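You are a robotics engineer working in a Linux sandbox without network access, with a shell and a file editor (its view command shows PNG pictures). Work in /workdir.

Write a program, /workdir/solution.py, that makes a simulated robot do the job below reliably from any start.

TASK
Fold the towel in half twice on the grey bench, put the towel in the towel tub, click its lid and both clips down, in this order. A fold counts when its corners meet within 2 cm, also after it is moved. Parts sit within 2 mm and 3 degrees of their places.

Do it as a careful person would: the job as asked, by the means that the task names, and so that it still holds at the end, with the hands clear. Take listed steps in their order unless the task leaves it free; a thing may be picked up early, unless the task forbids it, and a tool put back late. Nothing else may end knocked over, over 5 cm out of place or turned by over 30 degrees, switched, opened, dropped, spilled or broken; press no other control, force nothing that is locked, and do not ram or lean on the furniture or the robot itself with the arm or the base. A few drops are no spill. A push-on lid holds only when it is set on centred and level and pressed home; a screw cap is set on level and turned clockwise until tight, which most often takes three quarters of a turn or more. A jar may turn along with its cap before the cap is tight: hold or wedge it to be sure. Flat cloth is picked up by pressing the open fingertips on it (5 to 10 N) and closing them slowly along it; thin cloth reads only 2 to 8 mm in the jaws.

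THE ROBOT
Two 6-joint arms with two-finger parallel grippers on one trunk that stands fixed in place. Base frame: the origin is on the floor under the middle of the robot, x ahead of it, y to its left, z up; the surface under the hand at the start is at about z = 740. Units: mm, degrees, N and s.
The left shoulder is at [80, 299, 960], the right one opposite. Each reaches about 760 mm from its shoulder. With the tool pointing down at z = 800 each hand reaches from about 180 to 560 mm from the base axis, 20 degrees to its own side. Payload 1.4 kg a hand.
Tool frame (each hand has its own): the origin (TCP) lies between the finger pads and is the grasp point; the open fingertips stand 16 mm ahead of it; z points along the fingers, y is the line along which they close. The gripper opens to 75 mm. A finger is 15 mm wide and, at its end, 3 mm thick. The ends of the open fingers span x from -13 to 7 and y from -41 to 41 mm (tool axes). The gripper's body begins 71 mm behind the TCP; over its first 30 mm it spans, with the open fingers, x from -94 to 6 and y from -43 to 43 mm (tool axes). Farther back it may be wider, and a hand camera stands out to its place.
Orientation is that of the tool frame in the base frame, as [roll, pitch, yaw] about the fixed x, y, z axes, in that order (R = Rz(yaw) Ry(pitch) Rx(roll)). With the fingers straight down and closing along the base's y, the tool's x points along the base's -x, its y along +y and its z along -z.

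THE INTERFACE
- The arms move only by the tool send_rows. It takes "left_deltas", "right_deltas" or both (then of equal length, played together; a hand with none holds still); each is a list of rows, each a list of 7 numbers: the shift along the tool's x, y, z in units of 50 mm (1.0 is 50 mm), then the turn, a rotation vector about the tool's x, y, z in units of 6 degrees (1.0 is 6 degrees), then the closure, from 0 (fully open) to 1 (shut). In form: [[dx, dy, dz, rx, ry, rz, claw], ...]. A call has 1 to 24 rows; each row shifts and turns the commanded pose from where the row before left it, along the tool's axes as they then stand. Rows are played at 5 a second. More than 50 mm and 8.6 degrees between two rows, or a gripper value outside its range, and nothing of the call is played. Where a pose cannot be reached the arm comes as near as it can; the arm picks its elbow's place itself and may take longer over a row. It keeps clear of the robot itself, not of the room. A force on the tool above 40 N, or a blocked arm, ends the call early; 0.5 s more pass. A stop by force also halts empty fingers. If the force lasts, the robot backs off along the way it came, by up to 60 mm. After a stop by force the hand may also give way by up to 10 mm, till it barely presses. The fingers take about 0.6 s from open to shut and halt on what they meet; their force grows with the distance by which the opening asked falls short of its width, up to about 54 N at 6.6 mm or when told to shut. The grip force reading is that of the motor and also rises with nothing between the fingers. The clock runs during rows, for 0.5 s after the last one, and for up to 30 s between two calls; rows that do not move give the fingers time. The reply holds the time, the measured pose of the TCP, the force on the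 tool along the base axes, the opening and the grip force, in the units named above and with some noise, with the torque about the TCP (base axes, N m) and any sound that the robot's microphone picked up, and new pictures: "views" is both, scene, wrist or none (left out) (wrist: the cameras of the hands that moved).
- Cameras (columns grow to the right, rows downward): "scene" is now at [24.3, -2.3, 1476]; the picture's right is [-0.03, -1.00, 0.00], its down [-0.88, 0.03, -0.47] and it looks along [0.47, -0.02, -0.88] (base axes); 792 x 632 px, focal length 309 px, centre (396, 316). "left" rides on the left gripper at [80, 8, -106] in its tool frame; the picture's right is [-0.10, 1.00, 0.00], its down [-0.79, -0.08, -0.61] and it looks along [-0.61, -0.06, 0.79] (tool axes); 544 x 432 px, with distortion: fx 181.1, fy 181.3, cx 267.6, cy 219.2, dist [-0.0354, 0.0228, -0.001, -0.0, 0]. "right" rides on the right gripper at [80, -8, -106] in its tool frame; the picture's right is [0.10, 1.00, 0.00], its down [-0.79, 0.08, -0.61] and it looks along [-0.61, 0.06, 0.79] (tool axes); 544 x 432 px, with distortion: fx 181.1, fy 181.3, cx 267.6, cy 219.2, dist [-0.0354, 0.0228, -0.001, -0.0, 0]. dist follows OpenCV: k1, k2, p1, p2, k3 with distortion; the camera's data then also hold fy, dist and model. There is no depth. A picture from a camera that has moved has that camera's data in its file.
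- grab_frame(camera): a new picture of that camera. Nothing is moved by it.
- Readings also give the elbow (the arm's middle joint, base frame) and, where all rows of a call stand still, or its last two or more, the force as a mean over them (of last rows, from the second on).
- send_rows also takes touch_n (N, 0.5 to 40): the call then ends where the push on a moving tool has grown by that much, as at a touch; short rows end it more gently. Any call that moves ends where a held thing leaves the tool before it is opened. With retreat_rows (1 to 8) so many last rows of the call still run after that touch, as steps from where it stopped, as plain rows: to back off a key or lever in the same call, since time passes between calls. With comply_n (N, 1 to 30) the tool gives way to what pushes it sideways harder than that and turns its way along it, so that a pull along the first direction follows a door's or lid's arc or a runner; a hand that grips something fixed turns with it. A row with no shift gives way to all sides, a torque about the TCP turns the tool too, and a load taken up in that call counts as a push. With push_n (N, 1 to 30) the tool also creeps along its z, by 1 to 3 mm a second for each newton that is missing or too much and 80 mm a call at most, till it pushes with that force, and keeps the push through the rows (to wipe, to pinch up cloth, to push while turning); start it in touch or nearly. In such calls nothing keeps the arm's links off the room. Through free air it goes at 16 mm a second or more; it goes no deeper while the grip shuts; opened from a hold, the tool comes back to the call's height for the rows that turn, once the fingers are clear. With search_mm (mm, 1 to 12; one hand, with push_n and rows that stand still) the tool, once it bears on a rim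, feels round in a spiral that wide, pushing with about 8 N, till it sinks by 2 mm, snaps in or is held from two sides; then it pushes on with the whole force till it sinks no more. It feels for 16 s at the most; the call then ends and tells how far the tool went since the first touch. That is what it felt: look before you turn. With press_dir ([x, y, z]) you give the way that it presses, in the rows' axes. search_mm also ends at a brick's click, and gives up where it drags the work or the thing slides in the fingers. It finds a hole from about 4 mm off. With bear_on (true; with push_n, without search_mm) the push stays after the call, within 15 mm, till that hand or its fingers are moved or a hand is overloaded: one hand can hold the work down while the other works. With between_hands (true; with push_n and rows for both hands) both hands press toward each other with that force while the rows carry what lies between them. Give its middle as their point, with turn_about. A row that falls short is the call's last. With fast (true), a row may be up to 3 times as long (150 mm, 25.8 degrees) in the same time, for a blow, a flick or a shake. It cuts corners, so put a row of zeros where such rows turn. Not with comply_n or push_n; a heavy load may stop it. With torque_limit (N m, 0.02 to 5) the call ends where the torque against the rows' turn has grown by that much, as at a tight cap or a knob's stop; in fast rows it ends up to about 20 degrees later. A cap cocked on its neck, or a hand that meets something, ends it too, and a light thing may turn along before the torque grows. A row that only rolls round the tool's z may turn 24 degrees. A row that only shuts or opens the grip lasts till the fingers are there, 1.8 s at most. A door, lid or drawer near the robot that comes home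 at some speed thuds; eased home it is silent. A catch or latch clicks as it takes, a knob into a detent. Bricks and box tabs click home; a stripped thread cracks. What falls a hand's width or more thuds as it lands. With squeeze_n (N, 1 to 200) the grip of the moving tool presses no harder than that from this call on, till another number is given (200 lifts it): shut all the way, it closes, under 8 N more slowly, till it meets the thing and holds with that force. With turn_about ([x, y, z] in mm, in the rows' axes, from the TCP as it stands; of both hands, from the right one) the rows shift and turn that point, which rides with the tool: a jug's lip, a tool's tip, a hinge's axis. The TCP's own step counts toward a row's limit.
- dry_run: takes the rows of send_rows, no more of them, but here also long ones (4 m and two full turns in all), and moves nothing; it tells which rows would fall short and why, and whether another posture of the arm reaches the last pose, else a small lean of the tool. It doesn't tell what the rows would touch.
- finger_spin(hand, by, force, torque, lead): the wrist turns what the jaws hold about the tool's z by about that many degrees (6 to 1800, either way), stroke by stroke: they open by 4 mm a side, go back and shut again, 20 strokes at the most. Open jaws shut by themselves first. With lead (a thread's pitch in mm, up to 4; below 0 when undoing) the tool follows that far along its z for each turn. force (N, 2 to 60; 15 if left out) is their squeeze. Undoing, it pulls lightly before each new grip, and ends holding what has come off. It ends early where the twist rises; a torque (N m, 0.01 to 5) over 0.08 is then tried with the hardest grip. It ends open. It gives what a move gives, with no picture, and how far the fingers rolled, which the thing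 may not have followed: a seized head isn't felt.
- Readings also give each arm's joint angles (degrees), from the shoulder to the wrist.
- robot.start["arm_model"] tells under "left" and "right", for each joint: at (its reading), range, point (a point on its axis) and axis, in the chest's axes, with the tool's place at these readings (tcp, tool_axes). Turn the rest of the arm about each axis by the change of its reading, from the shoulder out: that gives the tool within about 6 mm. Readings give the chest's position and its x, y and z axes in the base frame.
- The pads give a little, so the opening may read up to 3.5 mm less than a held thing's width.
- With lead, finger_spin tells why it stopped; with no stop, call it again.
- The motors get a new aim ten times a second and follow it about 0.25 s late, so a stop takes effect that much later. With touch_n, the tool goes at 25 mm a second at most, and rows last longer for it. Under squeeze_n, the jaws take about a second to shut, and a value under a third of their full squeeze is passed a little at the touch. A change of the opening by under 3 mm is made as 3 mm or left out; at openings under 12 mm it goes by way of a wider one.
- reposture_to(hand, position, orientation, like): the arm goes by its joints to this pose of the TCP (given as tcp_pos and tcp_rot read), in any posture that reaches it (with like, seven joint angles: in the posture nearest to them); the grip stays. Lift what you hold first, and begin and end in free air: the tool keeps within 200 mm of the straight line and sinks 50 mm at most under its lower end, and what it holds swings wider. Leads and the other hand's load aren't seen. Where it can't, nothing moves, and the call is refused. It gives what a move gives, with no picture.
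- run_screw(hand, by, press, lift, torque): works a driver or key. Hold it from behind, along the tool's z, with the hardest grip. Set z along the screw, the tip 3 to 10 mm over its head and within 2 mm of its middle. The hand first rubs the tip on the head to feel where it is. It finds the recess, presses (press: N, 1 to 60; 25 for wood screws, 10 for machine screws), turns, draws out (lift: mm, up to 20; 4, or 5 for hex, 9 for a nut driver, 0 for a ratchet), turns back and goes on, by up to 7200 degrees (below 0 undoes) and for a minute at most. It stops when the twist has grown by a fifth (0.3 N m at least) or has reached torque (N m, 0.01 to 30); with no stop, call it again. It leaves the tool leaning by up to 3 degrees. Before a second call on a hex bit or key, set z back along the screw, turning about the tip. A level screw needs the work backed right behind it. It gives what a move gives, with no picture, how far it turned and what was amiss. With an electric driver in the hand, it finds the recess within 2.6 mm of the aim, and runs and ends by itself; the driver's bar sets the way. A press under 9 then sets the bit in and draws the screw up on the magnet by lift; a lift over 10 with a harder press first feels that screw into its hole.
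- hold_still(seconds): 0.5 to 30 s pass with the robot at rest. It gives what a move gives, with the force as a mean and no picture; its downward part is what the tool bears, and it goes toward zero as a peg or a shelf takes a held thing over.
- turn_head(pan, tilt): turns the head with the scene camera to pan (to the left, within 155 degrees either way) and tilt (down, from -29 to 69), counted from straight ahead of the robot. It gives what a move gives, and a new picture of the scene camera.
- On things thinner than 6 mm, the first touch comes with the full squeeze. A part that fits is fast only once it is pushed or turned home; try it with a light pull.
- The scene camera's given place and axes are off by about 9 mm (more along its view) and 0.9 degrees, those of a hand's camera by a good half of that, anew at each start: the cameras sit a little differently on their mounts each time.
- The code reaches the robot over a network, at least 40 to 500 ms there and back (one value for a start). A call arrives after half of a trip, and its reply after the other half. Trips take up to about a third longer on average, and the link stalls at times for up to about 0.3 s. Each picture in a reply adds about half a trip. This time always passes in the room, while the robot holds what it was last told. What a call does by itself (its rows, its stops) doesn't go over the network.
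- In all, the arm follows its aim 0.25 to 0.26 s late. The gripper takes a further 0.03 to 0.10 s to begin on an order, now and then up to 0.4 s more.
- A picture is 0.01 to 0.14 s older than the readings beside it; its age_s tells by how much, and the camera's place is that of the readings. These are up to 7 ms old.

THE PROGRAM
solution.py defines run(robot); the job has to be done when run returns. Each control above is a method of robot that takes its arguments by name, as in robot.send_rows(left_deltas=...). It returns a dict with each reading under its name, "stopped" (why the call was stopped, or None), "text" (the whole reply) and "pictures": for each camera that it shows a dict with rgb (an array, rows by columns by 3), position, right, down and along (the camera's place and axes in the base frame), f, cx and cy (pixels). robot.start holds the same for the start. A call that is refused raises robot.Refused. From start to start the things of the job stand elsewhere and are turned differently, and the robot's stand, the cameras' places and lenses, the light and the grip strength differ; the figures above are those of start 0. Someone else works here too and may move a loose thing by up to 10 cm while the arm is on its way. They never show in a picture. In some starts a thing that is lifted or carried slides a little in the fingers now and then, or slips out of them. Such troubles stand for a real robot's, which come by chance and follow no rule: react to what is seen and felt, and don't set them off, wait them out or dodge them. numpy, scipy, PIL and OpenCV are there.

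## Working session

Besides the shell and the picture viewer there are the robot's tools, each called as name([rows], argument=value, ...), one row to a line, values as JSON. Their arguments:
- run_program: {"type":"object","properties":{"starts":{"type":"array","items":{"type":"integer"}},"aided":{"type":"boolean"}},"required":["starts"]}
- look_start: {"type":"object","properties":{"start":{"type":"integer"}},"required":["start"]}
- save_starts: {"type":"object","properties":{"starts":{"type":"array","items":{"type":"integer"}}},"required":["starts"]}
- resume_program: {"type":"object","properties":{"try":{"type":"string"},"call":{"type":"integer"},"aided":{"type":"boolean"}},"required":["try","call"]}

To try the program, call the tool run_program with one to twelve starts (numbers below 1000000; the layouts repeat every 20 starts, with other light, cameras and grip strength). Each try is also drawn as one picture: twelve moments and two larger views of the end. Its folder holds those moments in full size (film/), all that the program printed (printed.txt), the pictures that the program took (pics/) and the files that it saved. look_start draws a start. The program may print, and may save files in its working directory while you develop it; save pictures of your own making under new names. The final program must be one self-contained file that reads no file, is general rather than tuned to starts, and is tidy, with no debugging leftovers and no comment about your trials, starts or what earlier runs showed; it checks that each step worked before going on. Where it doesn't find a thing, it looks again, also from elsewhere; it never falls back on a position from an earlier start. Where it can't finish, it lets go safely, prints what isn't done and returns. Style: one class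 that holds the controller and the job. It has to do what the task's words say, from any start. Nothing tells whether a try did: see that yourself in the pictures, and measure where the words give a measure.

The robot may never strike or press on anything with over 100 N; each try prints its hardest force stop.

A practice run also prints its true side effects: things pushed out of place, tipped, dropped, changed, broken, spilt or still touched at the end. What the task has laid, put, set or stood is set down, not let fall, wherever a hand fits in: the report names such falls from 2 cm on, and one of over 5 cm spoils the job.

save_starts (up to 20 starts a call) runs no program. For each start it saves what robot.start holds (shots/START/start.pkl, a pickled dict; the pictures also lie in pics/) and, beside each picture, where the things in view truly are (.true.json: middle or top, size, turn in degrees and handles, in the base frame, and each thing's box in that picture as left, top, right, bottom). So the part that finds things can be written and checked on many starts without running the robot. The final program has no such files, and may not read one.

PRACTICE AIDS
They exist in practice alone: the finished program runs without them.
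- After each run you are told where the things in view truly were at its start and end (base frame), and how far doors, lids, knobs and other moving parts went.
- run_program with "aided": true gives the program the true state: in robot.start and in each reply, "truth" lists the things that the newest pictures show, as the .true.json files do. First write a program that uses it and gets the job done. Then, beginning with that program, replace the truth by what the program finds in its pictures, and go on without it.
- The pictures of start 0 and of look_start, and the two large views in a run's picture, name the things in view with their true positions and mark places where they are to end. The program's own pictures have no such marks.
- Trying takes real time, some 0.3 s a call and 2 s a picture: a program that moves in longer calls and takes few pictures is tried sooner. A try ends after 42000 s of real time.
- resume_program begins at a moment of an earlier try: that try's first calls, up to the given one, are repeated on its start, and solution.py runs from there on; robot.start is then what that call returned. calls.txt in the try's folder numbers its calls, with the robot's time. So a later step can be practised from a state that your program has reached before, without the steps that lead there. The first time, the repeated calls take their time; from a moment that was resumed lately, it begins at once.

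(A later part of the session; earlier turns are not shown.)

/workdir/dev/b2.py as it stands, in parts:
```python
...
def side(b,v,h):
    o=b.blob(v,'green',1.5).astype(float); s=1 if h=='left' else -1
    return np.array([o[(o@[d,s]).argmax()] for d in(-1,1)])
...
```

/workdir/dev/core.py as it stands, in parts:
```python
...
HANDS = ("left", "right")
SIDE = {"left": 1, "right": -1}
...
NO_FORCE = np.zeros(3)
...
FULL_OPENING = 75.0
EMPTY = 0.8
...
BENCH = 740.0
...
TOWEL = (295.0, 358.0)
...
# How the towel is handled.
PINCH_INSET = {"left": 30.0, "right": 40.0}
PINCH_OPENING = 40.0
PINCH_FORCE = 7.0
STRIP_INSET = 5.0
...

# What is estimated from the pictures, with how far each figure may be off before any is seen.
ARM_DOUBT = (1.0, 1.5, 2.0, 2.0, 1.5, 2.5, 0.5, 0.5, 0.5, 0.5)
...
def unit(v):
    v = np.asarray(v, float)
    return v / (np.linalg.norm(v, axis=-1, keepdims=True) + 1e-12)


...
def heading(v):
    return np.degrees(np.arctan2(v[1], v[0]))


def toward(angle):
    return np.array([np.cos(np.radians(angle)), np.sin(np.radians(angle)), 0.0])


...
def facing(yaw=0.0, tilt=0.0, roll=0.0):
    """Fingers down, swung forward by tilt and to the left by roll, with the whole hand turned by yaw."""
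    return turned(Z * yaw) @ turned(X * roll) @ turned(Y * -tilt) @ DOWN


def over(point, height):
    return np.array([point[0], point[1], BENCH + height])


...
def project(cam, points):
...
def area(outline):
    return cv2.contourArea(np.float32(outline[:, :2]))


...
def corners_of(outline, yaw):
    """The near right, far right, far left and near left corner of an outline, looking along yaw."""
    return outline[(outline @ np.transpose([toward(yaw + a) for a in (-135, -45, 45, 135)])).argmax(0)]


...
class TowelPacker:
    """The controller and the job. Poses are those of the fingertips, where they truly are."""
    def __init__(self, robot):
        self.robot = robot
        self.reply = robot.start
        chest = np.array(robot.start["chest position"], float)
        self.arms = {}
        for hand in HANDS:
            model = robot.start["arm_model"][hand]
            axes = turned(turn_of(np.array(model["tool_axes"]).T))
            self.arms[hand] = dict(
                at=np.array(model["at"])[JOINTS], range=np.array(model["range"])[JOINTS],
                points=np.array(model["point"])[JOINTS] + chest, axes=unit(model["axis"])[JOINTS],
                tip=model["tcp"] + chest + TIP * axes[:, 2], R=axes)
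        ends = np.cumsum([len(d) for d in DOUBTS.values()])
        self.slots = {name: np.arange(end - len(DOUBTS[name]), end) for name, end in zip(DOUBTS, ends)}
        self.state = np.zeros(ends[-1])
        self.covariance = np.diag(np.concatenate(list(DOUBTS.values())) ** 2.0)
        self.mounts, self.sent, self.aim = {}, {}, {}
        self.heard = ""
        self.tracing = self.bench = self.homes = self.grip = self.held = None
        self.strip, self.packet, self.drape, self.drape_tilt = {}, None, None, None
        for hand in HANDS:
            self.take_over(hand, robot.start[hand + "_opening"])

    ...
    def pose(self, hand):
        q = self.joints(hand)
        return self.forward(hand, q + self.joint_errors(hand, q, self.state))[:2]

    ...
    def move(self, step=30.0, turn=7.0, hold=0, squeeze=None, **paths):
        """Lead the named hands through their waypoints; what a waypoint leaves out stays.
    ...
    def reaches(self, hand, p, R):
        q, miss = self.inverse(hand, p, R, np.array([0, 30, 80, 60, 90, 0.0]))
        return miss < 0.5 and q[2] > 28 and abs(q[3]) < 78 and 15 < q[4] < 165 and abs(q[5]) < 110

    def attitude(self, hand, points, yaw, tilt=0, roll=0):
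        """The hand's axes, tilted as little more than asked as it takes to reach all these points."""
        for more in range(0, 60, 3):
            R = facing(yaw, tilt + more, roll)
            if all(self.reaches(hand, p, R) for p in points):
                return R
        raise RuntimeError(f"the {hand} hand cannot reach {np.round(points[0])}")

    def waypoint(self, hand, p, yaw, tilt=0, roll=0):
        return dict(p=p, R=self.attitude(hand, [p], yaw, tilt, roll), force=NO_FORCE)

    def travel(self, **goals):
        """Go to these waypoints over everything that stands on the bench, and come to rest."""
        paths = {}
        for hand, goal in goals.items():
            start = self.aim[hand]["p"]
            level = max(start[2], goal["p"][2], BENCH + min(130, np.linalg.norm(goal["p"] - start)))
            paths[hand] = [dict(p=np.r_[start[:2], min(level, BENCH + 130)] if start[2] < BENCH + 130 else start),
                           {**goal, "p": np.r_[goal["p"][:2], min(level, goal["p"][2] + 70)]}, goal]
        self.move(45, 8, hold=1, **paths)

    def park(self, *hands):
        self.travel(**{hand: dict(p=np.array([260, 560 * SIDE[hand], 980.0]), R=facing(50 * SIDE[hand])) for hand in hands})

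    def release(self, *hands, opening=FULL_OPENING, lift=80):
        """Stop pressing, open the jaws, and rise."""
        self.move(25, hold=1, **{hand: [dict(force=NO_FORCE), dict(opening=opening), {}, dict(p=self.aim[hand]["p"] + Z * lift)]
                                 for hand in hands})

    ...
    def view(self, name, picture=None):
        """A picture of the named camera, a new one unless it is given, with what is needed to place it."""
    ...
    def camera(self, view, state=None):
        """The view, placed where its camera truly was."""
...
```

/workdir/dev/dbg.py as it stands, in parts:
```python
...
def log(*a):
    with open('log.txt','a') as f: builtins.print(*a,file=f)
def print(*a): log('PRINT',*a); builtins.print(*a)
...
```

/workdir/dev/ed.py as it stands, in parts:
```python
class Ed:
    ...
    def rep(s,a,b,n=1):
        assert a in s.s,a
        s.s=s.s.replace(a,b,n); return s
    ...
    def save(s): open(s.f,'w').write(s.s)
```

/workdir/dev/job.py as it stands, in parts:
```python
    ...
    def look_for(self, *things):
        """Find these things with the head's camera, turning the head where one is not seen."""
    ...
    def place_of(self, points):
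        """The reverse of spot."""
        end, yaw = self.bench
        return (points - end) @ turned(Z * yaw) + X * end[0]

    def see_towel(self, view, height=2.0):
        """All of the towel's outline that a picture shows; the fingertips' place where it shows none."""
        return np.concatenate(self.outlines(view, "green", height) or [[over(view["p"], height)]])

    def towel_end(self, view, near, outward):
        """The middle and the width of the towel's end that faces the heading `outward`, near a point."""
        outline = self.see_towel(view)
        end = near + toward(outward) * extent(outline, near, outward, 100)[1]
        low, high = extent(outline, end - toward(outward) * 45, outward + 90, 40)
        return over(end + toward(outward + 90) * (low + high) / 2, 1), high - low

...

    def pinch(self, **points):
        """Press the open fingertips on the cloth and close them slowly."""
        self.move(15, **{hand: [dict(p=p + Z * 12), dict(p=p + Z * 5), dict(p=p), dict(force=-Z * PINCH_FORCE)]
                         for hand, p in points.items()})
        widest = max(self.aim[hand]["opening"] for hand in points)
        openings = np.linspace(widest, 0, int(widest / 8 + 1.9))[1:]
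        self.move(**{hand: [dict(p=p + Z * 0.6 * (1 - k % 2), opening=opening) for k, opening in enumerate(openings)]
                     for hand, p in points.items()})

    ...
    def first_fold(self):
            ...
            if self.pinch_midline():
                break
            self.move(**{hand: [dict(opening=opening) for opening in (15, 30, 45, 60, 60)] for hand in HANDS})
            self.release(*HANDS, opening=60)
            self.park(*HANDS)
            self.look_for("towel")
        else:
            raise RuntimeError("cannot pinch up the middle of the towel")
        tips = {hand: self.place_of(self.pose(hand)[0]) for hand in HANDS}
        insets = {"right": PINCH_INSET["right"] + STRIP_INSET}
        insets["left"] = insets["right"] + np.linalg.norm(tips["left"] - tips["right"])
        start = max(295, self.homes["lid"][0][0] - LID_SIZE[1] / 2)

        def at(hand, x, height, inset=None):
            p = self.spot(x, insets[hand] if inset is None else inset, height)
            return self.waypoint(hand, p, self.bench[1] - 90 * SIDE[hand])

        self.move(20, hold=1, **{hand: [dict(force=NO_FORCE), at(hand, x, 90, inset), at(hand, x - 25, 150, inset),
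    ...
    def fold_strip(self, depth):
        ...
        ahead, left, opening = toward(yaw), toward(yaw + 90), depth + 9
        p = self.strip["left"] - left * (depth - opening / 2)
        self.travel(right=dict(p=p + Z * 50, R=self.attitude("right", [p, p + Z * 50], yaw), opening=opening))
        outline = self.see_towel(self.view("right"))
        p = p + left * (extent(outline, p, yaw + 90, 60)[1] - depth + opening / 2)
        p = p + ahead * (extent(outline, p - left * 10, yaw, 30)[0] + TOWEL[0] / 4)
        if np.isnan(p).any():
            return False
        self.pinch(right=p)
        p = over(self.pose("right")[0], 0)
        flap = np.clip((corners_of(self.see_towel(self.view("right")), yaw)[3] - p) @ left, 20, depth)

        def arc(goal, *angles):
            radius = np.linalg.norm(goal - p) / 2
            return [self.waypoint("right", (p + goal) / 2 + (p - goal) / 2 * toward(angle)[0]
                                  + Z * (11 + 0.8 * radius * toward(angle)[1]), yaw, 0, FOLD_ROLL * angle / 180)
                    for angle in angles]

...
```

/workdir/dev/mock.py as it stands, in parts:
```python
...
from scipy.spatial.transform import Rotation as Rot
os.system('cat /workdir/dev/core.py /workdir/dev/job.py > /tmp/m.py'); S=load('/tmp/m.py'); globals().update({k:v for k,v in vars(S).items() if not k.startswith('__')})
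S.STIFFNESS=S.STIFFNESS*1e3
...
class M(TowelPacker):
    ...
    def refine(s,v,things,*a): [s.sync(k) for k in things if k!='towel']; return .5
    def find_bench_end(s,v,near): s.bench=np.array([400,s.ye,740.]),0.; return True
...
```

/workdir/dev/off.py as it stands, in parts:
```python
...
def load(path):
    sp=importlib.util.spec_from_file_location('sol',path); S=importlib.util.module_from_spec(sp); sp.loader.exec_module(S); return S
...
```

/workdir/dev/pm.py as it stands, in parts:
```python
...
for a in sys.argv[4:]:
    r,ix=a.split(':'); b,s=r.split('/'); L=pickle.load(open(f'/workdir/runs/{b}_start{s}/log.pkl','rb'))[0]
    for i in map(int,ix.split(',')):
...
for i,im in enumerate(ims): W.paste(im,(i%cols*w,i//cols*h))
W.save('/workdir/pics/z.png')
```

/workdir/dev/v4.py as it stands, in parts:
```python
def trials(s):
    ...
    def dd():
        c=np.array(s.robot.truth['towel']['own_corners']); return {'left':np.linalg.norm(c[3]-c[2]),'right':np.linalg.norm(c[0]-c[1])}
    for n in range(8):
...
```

```bash
cd /workdir/dev && cat > /tmp/r.py <<'E'
import sys,re,pickle,glob
import numpy as np
exec(open('/workdir/dev/core.py').read()+open('/workdir/dev/job.py').read())
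ims=[]
for d in sorted(glob.glob('/workdir/runs/01[67]_start*')):
    L,S=pickle.load(open(d+'/log.pkl','rb')); out={'left':[],'right':[]}; m=0
    for i,(n,k,r) in enumerate(L):
        h=k.get('camera')
        if h not in HANDS: continue
        js=[k for k in S if k<i]
        if not js or i<6: continue
        j=max(js); t=TowelPacker.__new__(TowelPacker); t.__dict__.update(pickle.loads(S[j])); t.reply=L[j][2]
        if t.aim[h]['force'].any(): continue
        T=[x for x in r['truth'] if x['name']=='towel']
        if not T: continue
        c=np.array(T[0]['own_corners']); tw=np.linalg.norm(c[3]-c[2]) if h=='left' else np.linalg.norm(c[0]-c[1])
        p,R=t.pose(h); v=t.view(h,r['pictures'][h]); o=t.see_towel(v,2); o=o[np.linalg.norm(o-p,axis=1)<230]
        q=corners_of(o,heading(R[:,0]))[1:3]; e=np.linalg.norm(q[0]-q[1])-tw
        out[h].append('%+.0f'%e)
        if abs(e)>12 and m<2:
            m+=1; im=np.uint8(r['pictures'][h]['rgb']).copy()
            for u in project(t.camera(v),q): cv2.circle(im,tuple(map(int,u)),5,(255,0,0),1)
            cv2.putText(im,'%s %d %s %.0f'%(d[14:],i,h,e),(5,15),0,.5,(255,0,0)); ims.append(im)
    print(d[14:],'L',*out['left'],'R',*out['right'])
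ims=(ims+[ims[0]*0]*9)[:9]
cv2.imwrite('/workdir/pics/z.png',np.vstack([np.hstack(ims[k:k+3]) for k in (0,3,6)])[...,::-1])
E
python3 /tmp/r.py
```

```text
016_start0 L -3 -4 -4 -5 -4 -2 -4 -4 -4 R +1 +0 +1 +0 +0 -0 +0 +0 +0
016_start1 L -3 -1 -1 -2 -3 -4 -2 -1 -3 -2 -3 R -1 -0 -1 +0 -1 +0 -0 -1 +0 +0 +2
016_start10 L -1 -0 -1 -1 -0 -1 -1 -1 R -2 -0 +0 +0 -1 +0 +0 -1
016_start13 L -1 -0 +1 -2 -6 -15 -1 -2 -16 -28 -7 R +0 +1 -1 +0 +1 +0 +4 +2 +2 +1 +2
016_start14 L -3 -1 -2 +0 +1 -3 -1 -2 -0 -3 -2 -1 -0 +4 +3 R +0 -0 -0 -2 -1 +0 +0 -0 -1 +0 -1 -2 +0 +1 +0
016_start15 L -5 -5 -6 -4 -5 -8 -5 -4 -1 -1 -0 R +2 +2 -2 -2 -15 -3 -8 -5 +5 +4 -6
016_start16 L -3 -2 -3 -0 -3 -1 +0 +3 -1 -1 -1 +0 R +1 +1 -3 -1 -20 -1 -3 -2 -1 +6 +8 +3
016_start19 L -3 -3 -3 -4 -3 -3 -4 -4 R -1 -1 -1 -1 +0 -0 -0 -1
016_start3 L -1 -0 -18 -36 -14 -6 -36 -44 -4 -5 -2 -3 -6 -16 -9 R +3 +4 -1 +1 +1 -0 +2 +1 +1 +1 +2 +1 -0 +1 -0
016_start6 L -6 -3 -5 -2 -5 -4 -2 -1 R +1 -1 +1 +0 -0 -1 +0 -0
016_start7 L -1 -2 -1 -0 +5 +2 +1 +3 +6 +0 +5 +4 R -1 +1 +0 +0 -0 +1 +0 +2 +0 +1 +2 +0
016_start9 L -3 -2 -6 -4 -6 -2 -3 -3 -5 -1 -3 -6 -2 R +2 +3 +2 +2 +2 +2 +2 +1 +5 +6 +1 +4 +1
017_start14 L -2 -1 -1 +1 -2 -3 -2 +3 -0 +1 +0 -2 +2 -1 -1 -2 -1 -2 -3 R -1 +1 +1 +1 +2 +2 +1 -0 +1 +2 +1 +1 +2 +1 +1 +1 -0 +1 -0
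017_start16 L -3 -2 -3 -2 -2 -1 -2 -4 -2 -0 -1 -1 -4 R +0 +1 +2 +0 +0 -1 -2 +1 +1 -0 +0 +0 -1
017_start3 L -15 -18 -32 -13 -14 R +4 +5 +2 +4 +0
017_start9 L -2 -3 -2 -0 -3 -1 -5 -3 -1 -1 +0 -4 R +1 +1 +2 +3 +2 +3 +2 +4 -14 -31 +3 -29
```

View /workdir/pics/z.png

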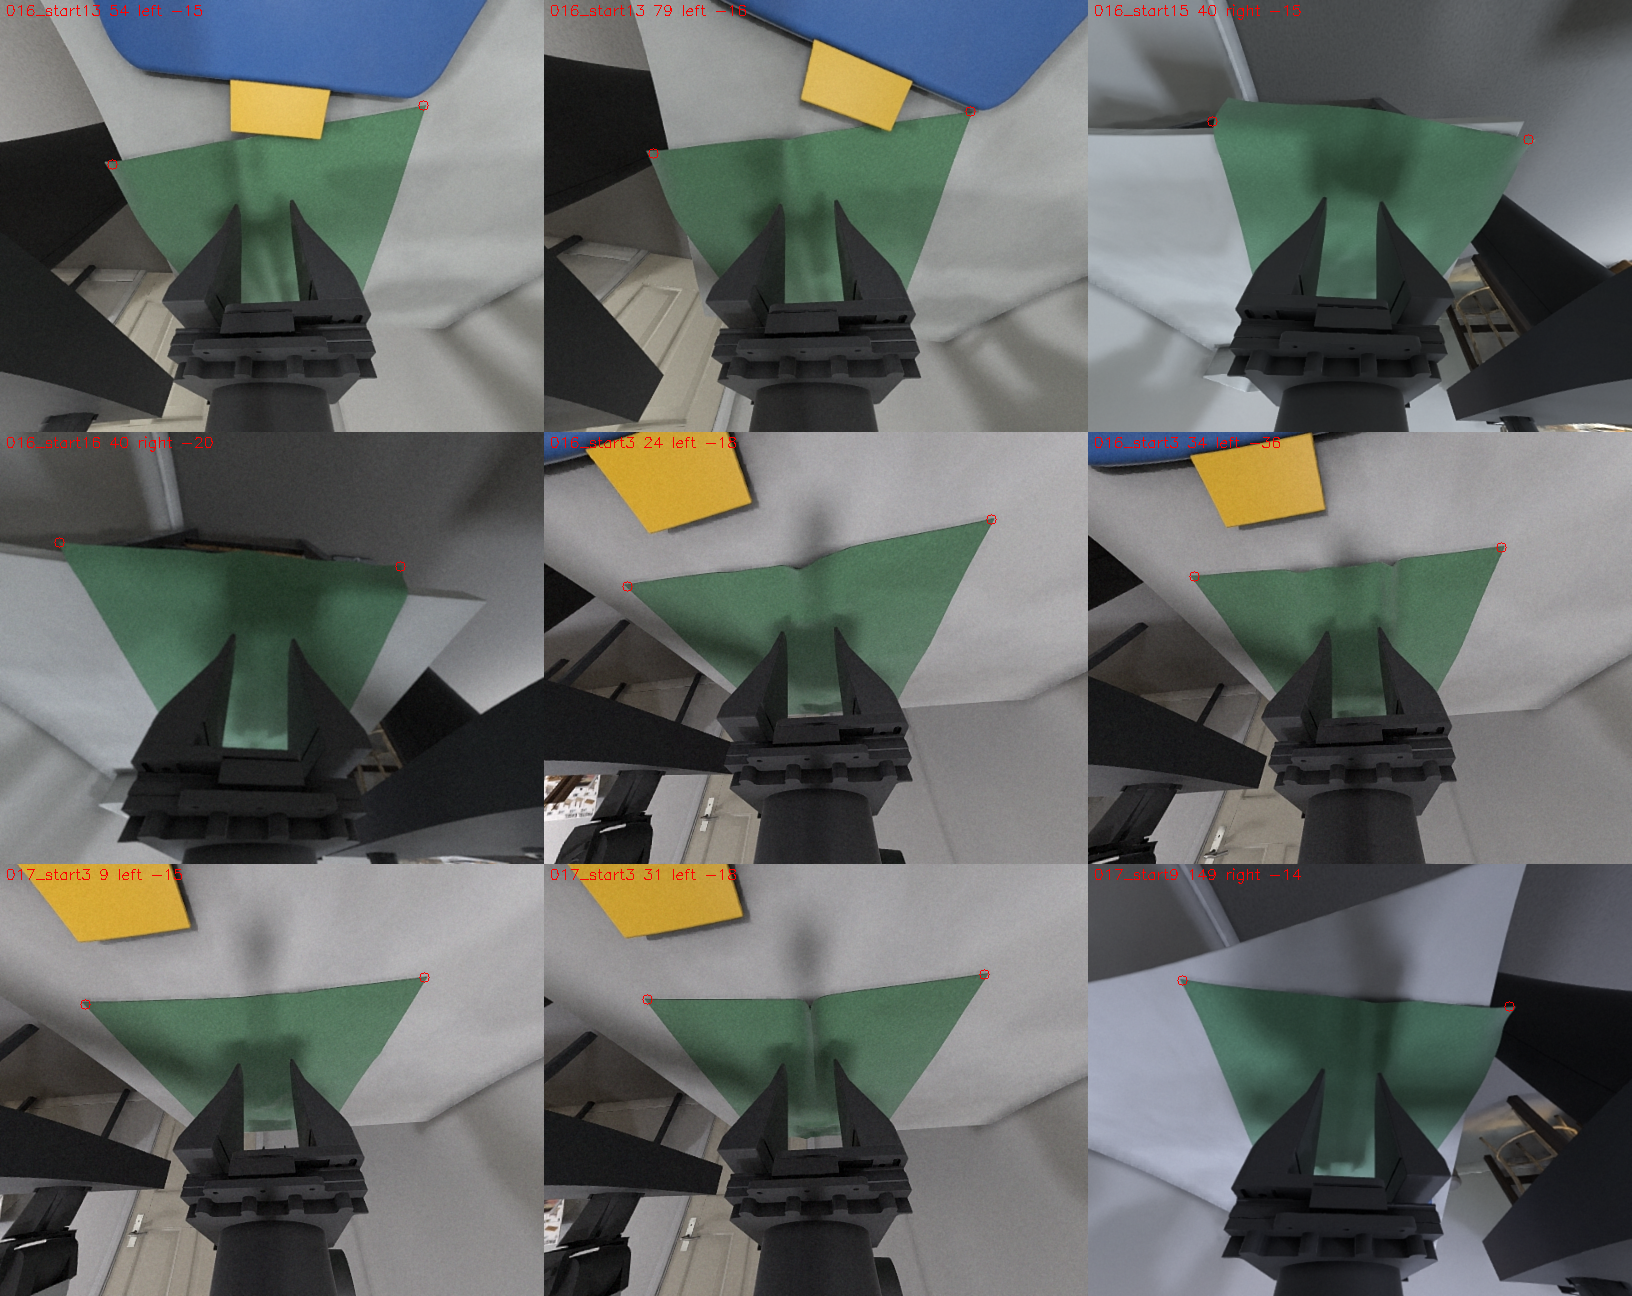

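```bash
cd /workdir/dev && cat > /tmp/r.py <<'E'
import sys,re,pickle,glob
import numpy as np
np.set_printoptions(precision=1,suppress=True)
from scipy.spatial.transform import Rotation
for d in sorted(glob.glob('/workdir/runs/01[357]_start*'))+['/workdir/runs/016_start3']:
    try: L,S=pickle.load(open(d+'/log.pkl','rb'))
    except Exception: continue
    out=[]
    for i,(n,k,r) in enumerate(L):
        if n!='grab_frame': last=r; continue
        h=k.get('camera')
        if h=='scene': continue
        R=Rotation.from_euler('xyz',last[h+'_tcp_rot'],degrees=True).as_matrix()
        e=np.array(r['pictures'][h]['position'])-last[h+'_tcp_pos']-R@[80,8 if h=='left' else -8,-106]
        if np.linalg.norm(e)>2.5: out.append('%d%s%s'%(i,h[0],e))
        keys=list(r)
    print(d[14:],*out)
print(keys)
L,S=pickle.load(open('/workdir/runs/017_start3/log.pkl','rb'))
print(L[30][2]['text']); print(L[31][2]['text']); print(L[35][2]['text'])
E
python3 /tmp/r.py
```

```text
013_start0
013_start1 140l[-0.2 -0.7 -2.7]
013_start12
013_start15
013_start17
013_start18
013_start2
013_start7 5r[-0.4  2.7 -2.9] 10r[-0.4  2.5 -2.7] 19r[-0.4  2.8 -2.9] 24r[-0.1  2.7 -3. ] 28r[-0.2  2.8 -2.9] 33r[-0.6  2.7 -2.9] 36r[ 3.1 -0.7 -2.8] 37r[ 3.1 -0.7 -2.8] 40r[ 3.1 -0.1 -3.4] 42r[ 3.1  1.  -2.7] 43r[ 3.1  1.  -2.7] 45r[ 3.6  1.5 -2.6] 47r[ 3.5  1.5 -2.4] 49r[ 3.5 -0.4 -3.1] 57r[ 3.9  1.  -0.7] 59r[ 4.   1.4 -0.9] 61r[ 3.8 -0.5 -2.4] 69r[-0.1  3.3 -1.7] 72r[ 0.6  3.5 -2. ] 74r[ 0.6  3.6 -2.1] 119l[ 2.6 -0.6  2.6]
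015_start1
015_start10
015_start11
015_start14
015_start3 30l[ 1.8 -1.9 -0.1]
015_start4
015_start5
015_start6
015_start8
015_start9
017_start14
017_start16
017_start3 4l[-1.3 -0.4 -2.7] 36l[ 2.7 -3.1  1.9]
017_start9
016_start3 24l[ 2.1 -2.5  4.7] 34l[ 0.7 -0.9  2.3] 39l[ 2.  -4.4  4. ] 54l[ 1.6 -1.7  6.8] 59l[ 2.8 -4.   7.2] 79l[-0.1 -0.3 -5.7]
['stopped', 'text', 'taken', 'truth', 'pictures']
t: 50.8
left_tcp_pos: [439.7, -95.0, 808.8]
left_tcp_rot: [179.3, 20.3, 89.3]
left_wrist_force: [8.5, -7.5, -0.7]
left_wrist_torque: [0.06, 0.0, 0.06]
left_opening: 39.5
left_grip_force: 0.1
left_joint angles: [45.1, 67.3, 0.0, 38.9, 58.8, 76.2, -43.7]
left_elbow: [245.7, 113.3, 1061.9]
right_tcp_pos: [423.6, -356.5, 802.4]
right_tcp_rot: [178.3, 0.4, -94.0]
right_wrist_force: [0.9, -1.1, -0.2]
right_wrist_torque: [0.03, 0.01, 0.02]
right_opening: 40.5
right_grip_force: 0.1
right_joint angles: [-2.2, 32.9, 0.0, 104.3, 44.5, 89.5, -88.2]
right_elbow: [223.2, -306.0, 1181.9]
left joints allow a turn about the tool's z of: [70.0, -30.0]
right joints allow a turn about the tool's z of: [210.0, -20.0]
chest position: [0.1, -0.2, 960.1]
chest axes: [[1.0, 0.0, 0.0], [0.0, 1.0, 0.0], [0.0, 0.0, 1.0]]
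head pan, tilt: [-3.1, 58.6]
taken
t: 64.8
left_tcp_pos: [417.1, -86.0, 807.3]
left_tcp_rot: [-180.0, 13.8, 88.5]
left_wrist_force: [7.7, -7.1, 0.0]
left_wrist_torque: [0.05, 0.0, 0.01]
left_opening: 39.5
left_grip_force: 0.0
left_joint angles: [47.5, 67.0, 0.0, 39.2, 63.7, 80.5, -43.2]
left_elbow: [238.1, 106.2, 1063.1]
right_tcp_pos: [397.8, -354.6, 802.5]
right_tcp_rot: [178.3, 0.4, -95.0]
right_wrist_force: [4.7, -0.1, -1.3]
right_wrist_torque: [0.0, -0.04, 0.07]
right_opening: 40.5
right_grip_force: 0.1
right_joint angles: [-2.0, 28.4, 0.0, 111.7, 41.6, 89.5, -87.1]
right_elbow: [205.0, -305.2, 1191.9]
left joints allow a turn about the tool's z of: [70.0, -80.0]
right joints allow a turn about the tool's z of: [210.0, -30.0]
chest position: [-0.0, -0.2, 960.1]
chest axes: [[1.0, 0.0, 0.0001], [0.0, 1.0, 0.0], [-0.0001, 0.0, 1.0]]
head pan, tilt: [-3.1, 58.6]
```

```bash
cd /workdir/dev && cp core.py core_017.py && cp job.py job_017.py && cat ed.py mock.py smoke2.py v1.py v2.py sm.py c.py && python3 - <<'E'
from ed import Ed
e=Ed('job.py')
s=open('job.py').read()
a=s.index('    def pinch(self, **points):'); b=s.index('        tips = {hand: self.place_of(self.pose(hand)[0]) for hand in HANDS}')
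new='''    def press(self, **points):
        """Press the open fingertips on the cloth at these points."""
        self.move(15, **{hand: [dict(force=NO_FORCE), dict(p=over(self.aim[hand]["p"], 13)), dict(p=p + Z * 12),
                                dict(p=p + Z * 5), dict(p=p), dict(force=-Z * PINCH_FORCE)] for hand, p in points.items()})

    def pinch(self, *hands):
        """Close the pressing fingertips in small steps, and from rest at the last, so that the cloth is not jerked."""
        widest = self.aim[hands[0]]["opening"]
        steps = np.linspace(widest, 0, int(widest / 3.3), endpoint=False)[1:]
        self.move(**{hand: [dict(p=self.aim[hand]["p"] + Z * 0.6 * (1 - k % 2), opening=opening)
                            for k, opening in enumerate([*steps, steps[-1], steps[-1], 0])] for hand in hands})

    def pinch_place(self, hand):
        """Where on the towel's midline this hand pinches, and the midline's heading from there."""
        middle = self.sides[hand].mean(0)
        inward = heading(np.mean(list(self.sides.values()), (0, 1)) - middle)
        return over(middle + toward(inward) * PINCH_INSET, 1), inward

    def hover(self, **rolls):
        """Bring these hands over their sides of the towel, so rolled. Gives their views."""
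        goals = {}
        for hand, roll in rolls.items():
            p, inward = self.pinch_place(hand)
            goals[hand] = dict(self.waypoint(hand, p + Z * 50, inward, 0, roll), opening=PINCH_OPENING)
        self.travel(**goals)
        return {hand: self.view(hand) for hand in rolls}

    def approach_towel(self):
        """Bring the hands over the open towel, set their cameras by its outline, and find the bench's end."""
        for _ in range(3):
            corners = corners_of(self.see_towel(self.tracing[0]), 0)
            self.sides = {"right": corners[:2], "left": corners[2:]}
            if area(corners) > 0.75 * TOWEL[0] * TOWEL[1]:
                views = self.hover(left=0, right=0)
                if all(self.refine(view, ("towel",), (25, 15, 8, 4, 2), 0.15) for view in views.values()):
                    self.sides = {hand: self.see_side(view) for hand, view in views.items()}
                    if self.find_bench_end(views["right"], over(self.sides["right"].mean(0), 0)):
                        return
            self.park(*HANDS)
            self.look_for("towel")
        raise RuntimeError("the towel does not lie open near the bench's end")

    def slack(self, hand):
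        """How much of the towel's side lies in wrinkles."""
        return TOWEL[0] - np.linalg.norm(np.subtract(*self.sides[hand]))

    def smooth(self, hand):
        """Draw the wrinkles out of one side of the towel by dragging its near or its far hem outward."""
        middle, inward = self.pinch_place(hand)
        yaw, middle = inward + 90 * SIDE[hand], middle + toward(inward) * 70
        ahead = middle[0] < 430 and self.reaches(hand, middle + toward(yaw) * 160 + Z * 70, facing(yaw, 40))
        outward, stroke = toward(yaw) * (1 if ahead else -1), min(self.slack(hand) + 18, 50)
        p = middle + outward * ((TOWEL[0] - self.slack(hand)) / 2 - 25)
        self.travel(**{hand: dict(p=p + Z * 70, R=self.attitude(hand, [p + outward * stroke + Z * 30, p + Z * 70], yaw),
                                  opening=FULL_OPENING)})
        self.move(12, **{hand: [dict(p=p + Z * 10), dict(p=p), dict(force=-Z * 3), dict(force=outward * 2.5 - Z * 3),
                                dict(p=p + outward * stroke), dict(force=NO_FORCE), dict(p=p + outward * stroke + Z * 30)]})
        self.sides[hand] += outward * 20

    def halves(self, hand):
        """How far the towel's side reaches from the pressing fingertips, along and against the hand's y."""
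        tip = self.pose(hand)[0]
        corners = self.sides[hand] = self.see_side(self.view(hand), tip[2] - BENCH - 1)
        return np.abs((corners - tip) @ unit(corners[0] - corners[1]))

    def press_midline(self, *hands):
        """Press the fingertips on the towel's midline, and set them down anew where they are seen to be off it."""
        points = {hand: self.pinch_place(hand)[0] for hand in hands}
        for _ in range(3):
            if points:
                self.press(**points)
                misses = {hand: np.clip(np.subtract(*self.halves(hand)) / 2, -20, 20) for hand in points}
                points = {hand: over(points[hand] + self.aim[hand]["R"][:, 1] * miss, 1)
                          for hand, miss in misses.items() if abs(miss) > 2.5}

    def pinch_midline(self):
        """Pinch up the towel half way along its left and its right side.

        A hand that leaves one half short has dragged it with the lower fingertip: it tries again, rolled the other way."""
        rolls = dict.fromkeys(HANDS, 0.0)
        for _ in range(8):
            for allowed in (5, 11):
                hand = max(rolls, key=self.slack)
                if self.slack(hand) > allowed:
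                    self.smooth(hand)
                    self.sides.update({hand: self.see_side(view) for hand, view in self.hover(**rolls).items()})
            self.press_midline(*rolls)
            self.pinch(*rolls)
            halves = {hand: self.halves(hand) for hand in rolls}
            rolls = {hand: roll / 2 - 1.5 * np.sign(np.subtract(*halves[hand])) for hand, roll in rolls.items()
                     if self.opening(hand) < EMPTY or halves[hand].min() < (TOWEL[0] - PINCH_OPENING) / 2 - 6}
            if not rolls:
                return
            self.release(*rolls, opening=55, lift=50)
            self.sides.update({hand: self.see_side(view) for hand, view in self.hover(**rolls).items()})
        raise RuntimeError("cannot pinch up the middle of the towel")

    def first_fold(self):
        """Lift the towel by its midline, so that its halves hang together, and lay it down as a strip."""
        self.approach_towel()
        self.pinch_midline()
'''
s=s[:a]+new+s[b:]
s=s.replace('''    def towel_end(self''','''    def see_side(self, view, height=2.0):
        """The two corners of the towel on the camera's side of a hand, first the one toward the hand's y."""
        return corners_of(self.see_towel(view, height), heading(self.pose(view["name"])[1][:, 0]))[1:3]

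    def towel_end(self''')
s=s.replace('PINCH_INSET["right"]','PINCH_INSET').replace('''        self.pinch(right=p)
''','''        self.press(right=p)
        self.pinch("right")
''')
open('job.py','w').write(s)
Ed('core.py').rep('PINCH_INSET = {"left": 30.0, "right": 40.0}','PINCH_INSET = 39.0').rep('PINCH_FORCE = 7.0','PINCH_FORCE = 8.0').rep('self.strip, self.packet, self.drape, self.drape_tilt = {}, None, None, None','self.sides, self.strip = {}, {}\n        self.packet = self.drape = self.drape_tilt = None').rep('q[2] > 28','q[2] > 34').rep('self.move(45, 8, hold=1, **paths)','self.move(45, 8, hold=2, **paths)').save()
E
```

```text
class Ed:
    def __init__(s,f): s.f='/workdir/dev/'+f; s.s=open(s.f).read()
    def rep(s,a,b,n=1):
        assert a in s.s,a
        s.s=s.s.replace(a,b,n); return s
    def cut(s,a,b,new=''):
        i=s.s.index(a); j=s.s.index(b,i+1) if b else len(s.s); s.s=s.s[:i]+new+s.s[j:]; return s
    def save(s): open(s.f,'w').write(s.s)
# kinematic robot + idealised perception: catches logic and reach errors
import sys,json,os,traceback
from off import *
from scipy.spatial.transform import Rotation as Rot
os.system('cat /workdir/dev/core.py /workdir/dev/job.py > /tmp/m.py'); S=load('/tmp/m.py'); globals().update({k:v for k,v in vars(S).items() if not k.startswith('__')})
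S.STIFFNESS=S.STIFFNESS*1e3
def poly(c): return np.concatenate([np.linspace(c[i],c[(i+1)%4],60) for i in range(4)])
class Fake:
    class Refused(Exception): pass
    def __init__(s,n):
        s.start=pickle.load(open(f'/workdir/shots/{n}/start.pkl','rb')); s.r=dict(s.start); s.notes=[]
    def note(s,t):
        f=sys._getframe(1)
        while f.f_code.co_name in('send_rows','play','move','travel'): f=f.f_back
        if not s.notes or s.notes[-1][0]!=(f.f_code.co_name,t[:6]): s.notes.append(((f.f_code.co_name,t[:6]),t))
    def send_rows(s,**k):
        r=dict(s.r); r['text']=''; r['stopped']=None; b=s.b; P={}
        for h in HANDS:
            p=np.array(r[h+'_tcp_pos']); R=Rot.from_euler('xyz',r[h+'_tcp_rot'],degrees=True).as_matrix(); q=np.array(r[h+'_joint angles'])[JOINTS]; P[h]=[]
            for row in k.get(h+'_deltas',[]):
                assert np.isfinite(row).all()
                p=p+R@row[:3]*50; R=R@turned(np.array(row[3:6])*6); r[h+'_opening']=max(b.thick[h],75*(1-row[6])); q0=q; q,e=b.inverse(h,p+16*R[:,2],R,q); n=len(k[h+'_deltas'])
                if e>1 or q[2]<17 or q[2]>165: s.note(f'reach {h} {p} {q} {e:.0f}')
                if np.abs(q-q0).max()>30: s.note(f'jump {h} {p} {q-q0}')
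                t,_,pts,_=b.forward(h,q); ch=[*pts[1:5],t,p+R@[90,0,-115]]; P[h].append(np.concatenate([np.linspace(u,v,5) for u,v in zip(ch,ch[1:])]))
                if min(x[0] for x in ch[2:])<200 and p[2]<900: s.note(f'stand {h} {p}')
            if not P[h]: t,_,pts,_=b.forward(h,q); ch=[*pts[1:5],t,p+R@[90,0,-115]]; P[h]=[np.concatenate([np.linspace(u,v,5) for u,v in zip(ch,ch[1:])])]*24
            r[h+'_tcp_pos']=p.tolist(); r[h+'_tcp_rot']=Rot.from_matrix(R).as_euler('xyz',degrees=True).tolist(); r[h+'_joint angles']=np.insert(q,2,0).tolist()
        d=min(np.linalg.norm(u[:,None]-v,axis=2).min() for u,v in zip(P['left'],P['right']))
        if d<130: s.note(f'arms {d:.0f}')
        if b.aim['left']['force'][2]<-10: r['text']='heard: snap click'
        r['t']+=n*.2+.7; s.r=r; return r
class M(TowelPacker):
    def __init__(s,n):
        f=Fake(n); super().__init__(f); f.b=s; s.thick={'left':2,'right':2}
        T={x['name']:x for x in json.load(open(f'/workdir/shots/{n}/pics/000_scene.true.json'))['things']}
        s.c=np.array(T['towel']['own_corners']); s.ye=T['grey bench']['top'][1]-650; s.wall=T['grey bench']['top'][0]+280
        s.W={k:[np.array([*T[m]['centre'][:2],740.]),turned(Z*T[m]['yaw'])] for k,m in(('lid','blue tub lid'),('tub','towel tub'))}; s.att={}; s.tub0=s.W['tub']; s.on=False
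    def view(s,name,picture=None): return dict(name=name,p=np.zeros(3))
    def sync(s,k):
        p,R=s.W[k]; s.state[s.slots[k]]=(*p[:2],heading(R[:,0])) if k=='tub' else (*(p-Z*740),0,0,heading(R[:,0])); return .5
    def find_lid(s,v,*a): return s.sync('lid')
    def find_tub(s,v): return s.sync('tub')
    def find_towel(s,v): s.tracing=v,0,0; return True
    def refine(s,v,things,*a): [s.sync(k) for k in things if k!='towel']; return .5
    def find_bench_end(s,v,near): s.bench=np.array([400,s.ye,740.]),0.; return True
    def see_towel(s,v,height=2): return poly(s.c)
    def smooth(s,h,m,w,yaw):
        d=super().smooth(h,m,w,yaw); s.c[1]=s.c[0]+s.c[2]-s.c[3]; s.c=s.c+d; return d
    def rect(s,x0,x1,y0,y1): s.c=np.array([(x0,y0,741),(x1,y0,741),(x1,y1,741),(x0,y1,741.)])
    def play(s,aims,o):
        f=sys._getframe(2); name=f.f_code.co_name; was={h:s.aim[h]['opening'] for h in HANDS}; before=s.pose('right')[0]
        if name=='take_handle': s.thick['left']=15
        n=super().play(aims,o); tip,R=s.pose('left')
        for k,(a,A) in s.att.items(): s.W[k]=[tip+R@a,R@A]
        if s.aim['left']['opening']>0: s.att={}
        elif was['left']>0: s.att={k:(R.T@(s.W[k][0]-tip),R.T@s.W[k][1]) for k in {'take_tub':['tub'],'take_handle':['lid']+['tub']*s.on}.get(name,[])}
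        if name=='set_lid' and 'snap' in s.heard: s.on=True; s.att['tub']=(R.T@(s.W['tub'][0]-tip),R.T@s.W['tub'][1]); s.robot.note('lid %s %.0f'%(s.W['lid'][0]-s.W['tub'][0],wrapped(heading(s.W['lid'][1][:,0])-heading(s.W['tub'][1][:,0]),180)))
        if was['right']==0 and s.aim['right']['opening']>0:
            x,y,_=before
            if name in('first_fold','lay_strip'): s.rect(x-137,x+11,y-40,y+318); s.thick['right']=4.5
            if name=='fold_strip': s.c[2:,1]-=176
            if name=='lay_packet': x,y,_=s.W['tub'][0]; s.rect(x-70,x+70,y-70,y+70); s.robot.note('T*%s tilt %.0f/%.0f'%(s.W['tub'][0][:2].round(),s.drape_tilt,np.degrees(np.arcsin(-s.aim['right']['R'][2,0]))))
        if name=='slide_packet' and any(a['right']['force'].any() for a in aims): s.c[:,1]+=s.pose('right')[0][1]-before[1]
        return n
for n in map(int,sys.argv[1:]) if sys.argv[1:] else range(20):
    S.print=lambda *a:a[0].startswith('The towel lies') or print(*a)
    b=M(n)
    try: b.run()
    except Exception: print(traceback.format_exc()); break
    print(n,'t%.0f'%b.reply['t'],'home',(b.W['tub'][0]-b.tub0[0])[:2].round(),'%.0f'%wrapped(heading(b.W['tub'][1][:,0])-heading(b.tub0[1][:,0]),360),[k[0]+': '+t for k,t in b.robot.notes])
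# run the built solution.py against a kinematic fake that serves recorded pictures; stops after a few calls
import sys,os,pickle,numpy as np
sys.path.insert(0,'/workdir/dev'); from off import load
os.makedirs('/tmp/sm',exist_ok=True); os.chdir('/tmp/sm'); os.system('rm -f log.txt')
L=pickle.load(open('/workdir/runs/013_start1/log.pkl','rb'))[0]
class R:
    class Refused(Exception): pass
    start=L[0][2]; i=0
    def __getattr__(s,n):
        def f(**k):
            s.i+=1
            if s.i>12 or L[s.i][0]!=n: raise KeyboardInterrupt(f'smoke ok up to call {s.i}')
            return L[s.i][2]
        return f
S=load('/workdir/solution.py')
if len(sys.argv)>1: S.which=lambda b:int(sys.argv[1])
try: S.run(R())
except KeyboardInterrupt as e: print(e)
def variant(b):
    global OVERHANG
    Exp.EXTRA={'take_packet':['right'],'lay_packet':['right'],'fold_strip':['right']}
    OVERHANG={1:26,7:26,13:26,18:26,9:38,17:38}.get(which(b),32)
def variant(b):
    global SLIDE_FORCE,PACKET_SQUEEZE,SWEEP,OVERHANG
    Exp.EXTRA={'take_packet':['right'],'lay_packet':['right'],'fold_strip':['right'],'slide_packet':['right']}
    A,B,C=(0,16,30),(8,20,0),(8,22,15)
    SWEEP,SLIDE_FORCE,PACKET_SQUEEZE,OVERHANG={1:(B,4,5,18),3:(C,2,12,18),4:(A,7,5,18),5:(B,7,200,18),6:(C,4,3,22),8:(A,2,12,22),9:(B,2,5,22),10:(C,7,200,22),11:(B,4,12,18),14:(C,4,5,22)}[which(b)]
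    def stop(s): raise RuntimeError('enough')
    Exp.put_lid_on=stop; Exp.give_up=lambda s:0
# one compact line per run: sequence of steps with fold distances
import sys,re,glob
for d in sorted(glob.glob(f'/workdir/runs/{sys.argv[1]}_start*'),key=lambda d:int(d.split('start')[1])):
    if sys.argv[2:] and d.split('start')[1] not in sys.argv[2:]: continue
    seq=[]; dd=''; r=0
    for l in open(d+'/log.txt'):
        m=re.match(r'#(\d+) t\d+ r(\d+) (\w+)',l)
        if m:
            r=m[2]; x=re.search(r'\| d (\d+ \d+ \d+ \d+ x\d+)',l); n=m[3]
            if n in('park','release','pinch'): n=seq[-1][0] if seq else n
            if not seq or seq[-1][0]!=n: seq.append([n,0,'',''])
            seq[-1][1]+=1
            if x: seq[-1][2]=x[1]
            if 'LOST' in l: seq[-1][3]+='!LOST'
        elif '>>' in l and seq: seq[-1][3]+=''.join('!'+k for k in('reach','blocked','thud','force') if k in l)
    print(d.split('start')[1],'r'+r,' '.join('%s×%d%s%s'%(n,k,'[%s]'%x if x and n not in('smooth','pinch_midline') else '',e) for n,k,x,e in seq[1:]))
import sys; sys.path.insert(0,'/workdir/dev')
from off import *
import re
d=sys.argv[1]
S=load(f'/workdir/runs/{d}/solution.py'); R=Run(S,d)
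for l in open(f'/workdir/runs/{d}/log.txt'):
    m=re.match(r'#(\d+) t\d+ r\d+ (\w+) (.*?)\|',l)
    if m and m[2] in sys.argv[2:]:
        i=int(m[1]); print(i,m[2],m[3], ' '.join(str(np.round(c-[0,0,740]).astype(int)) for c in R.corners(i)))
    if 'find_bench' in l or 'see_packet (' in l: print(l.strip())
```

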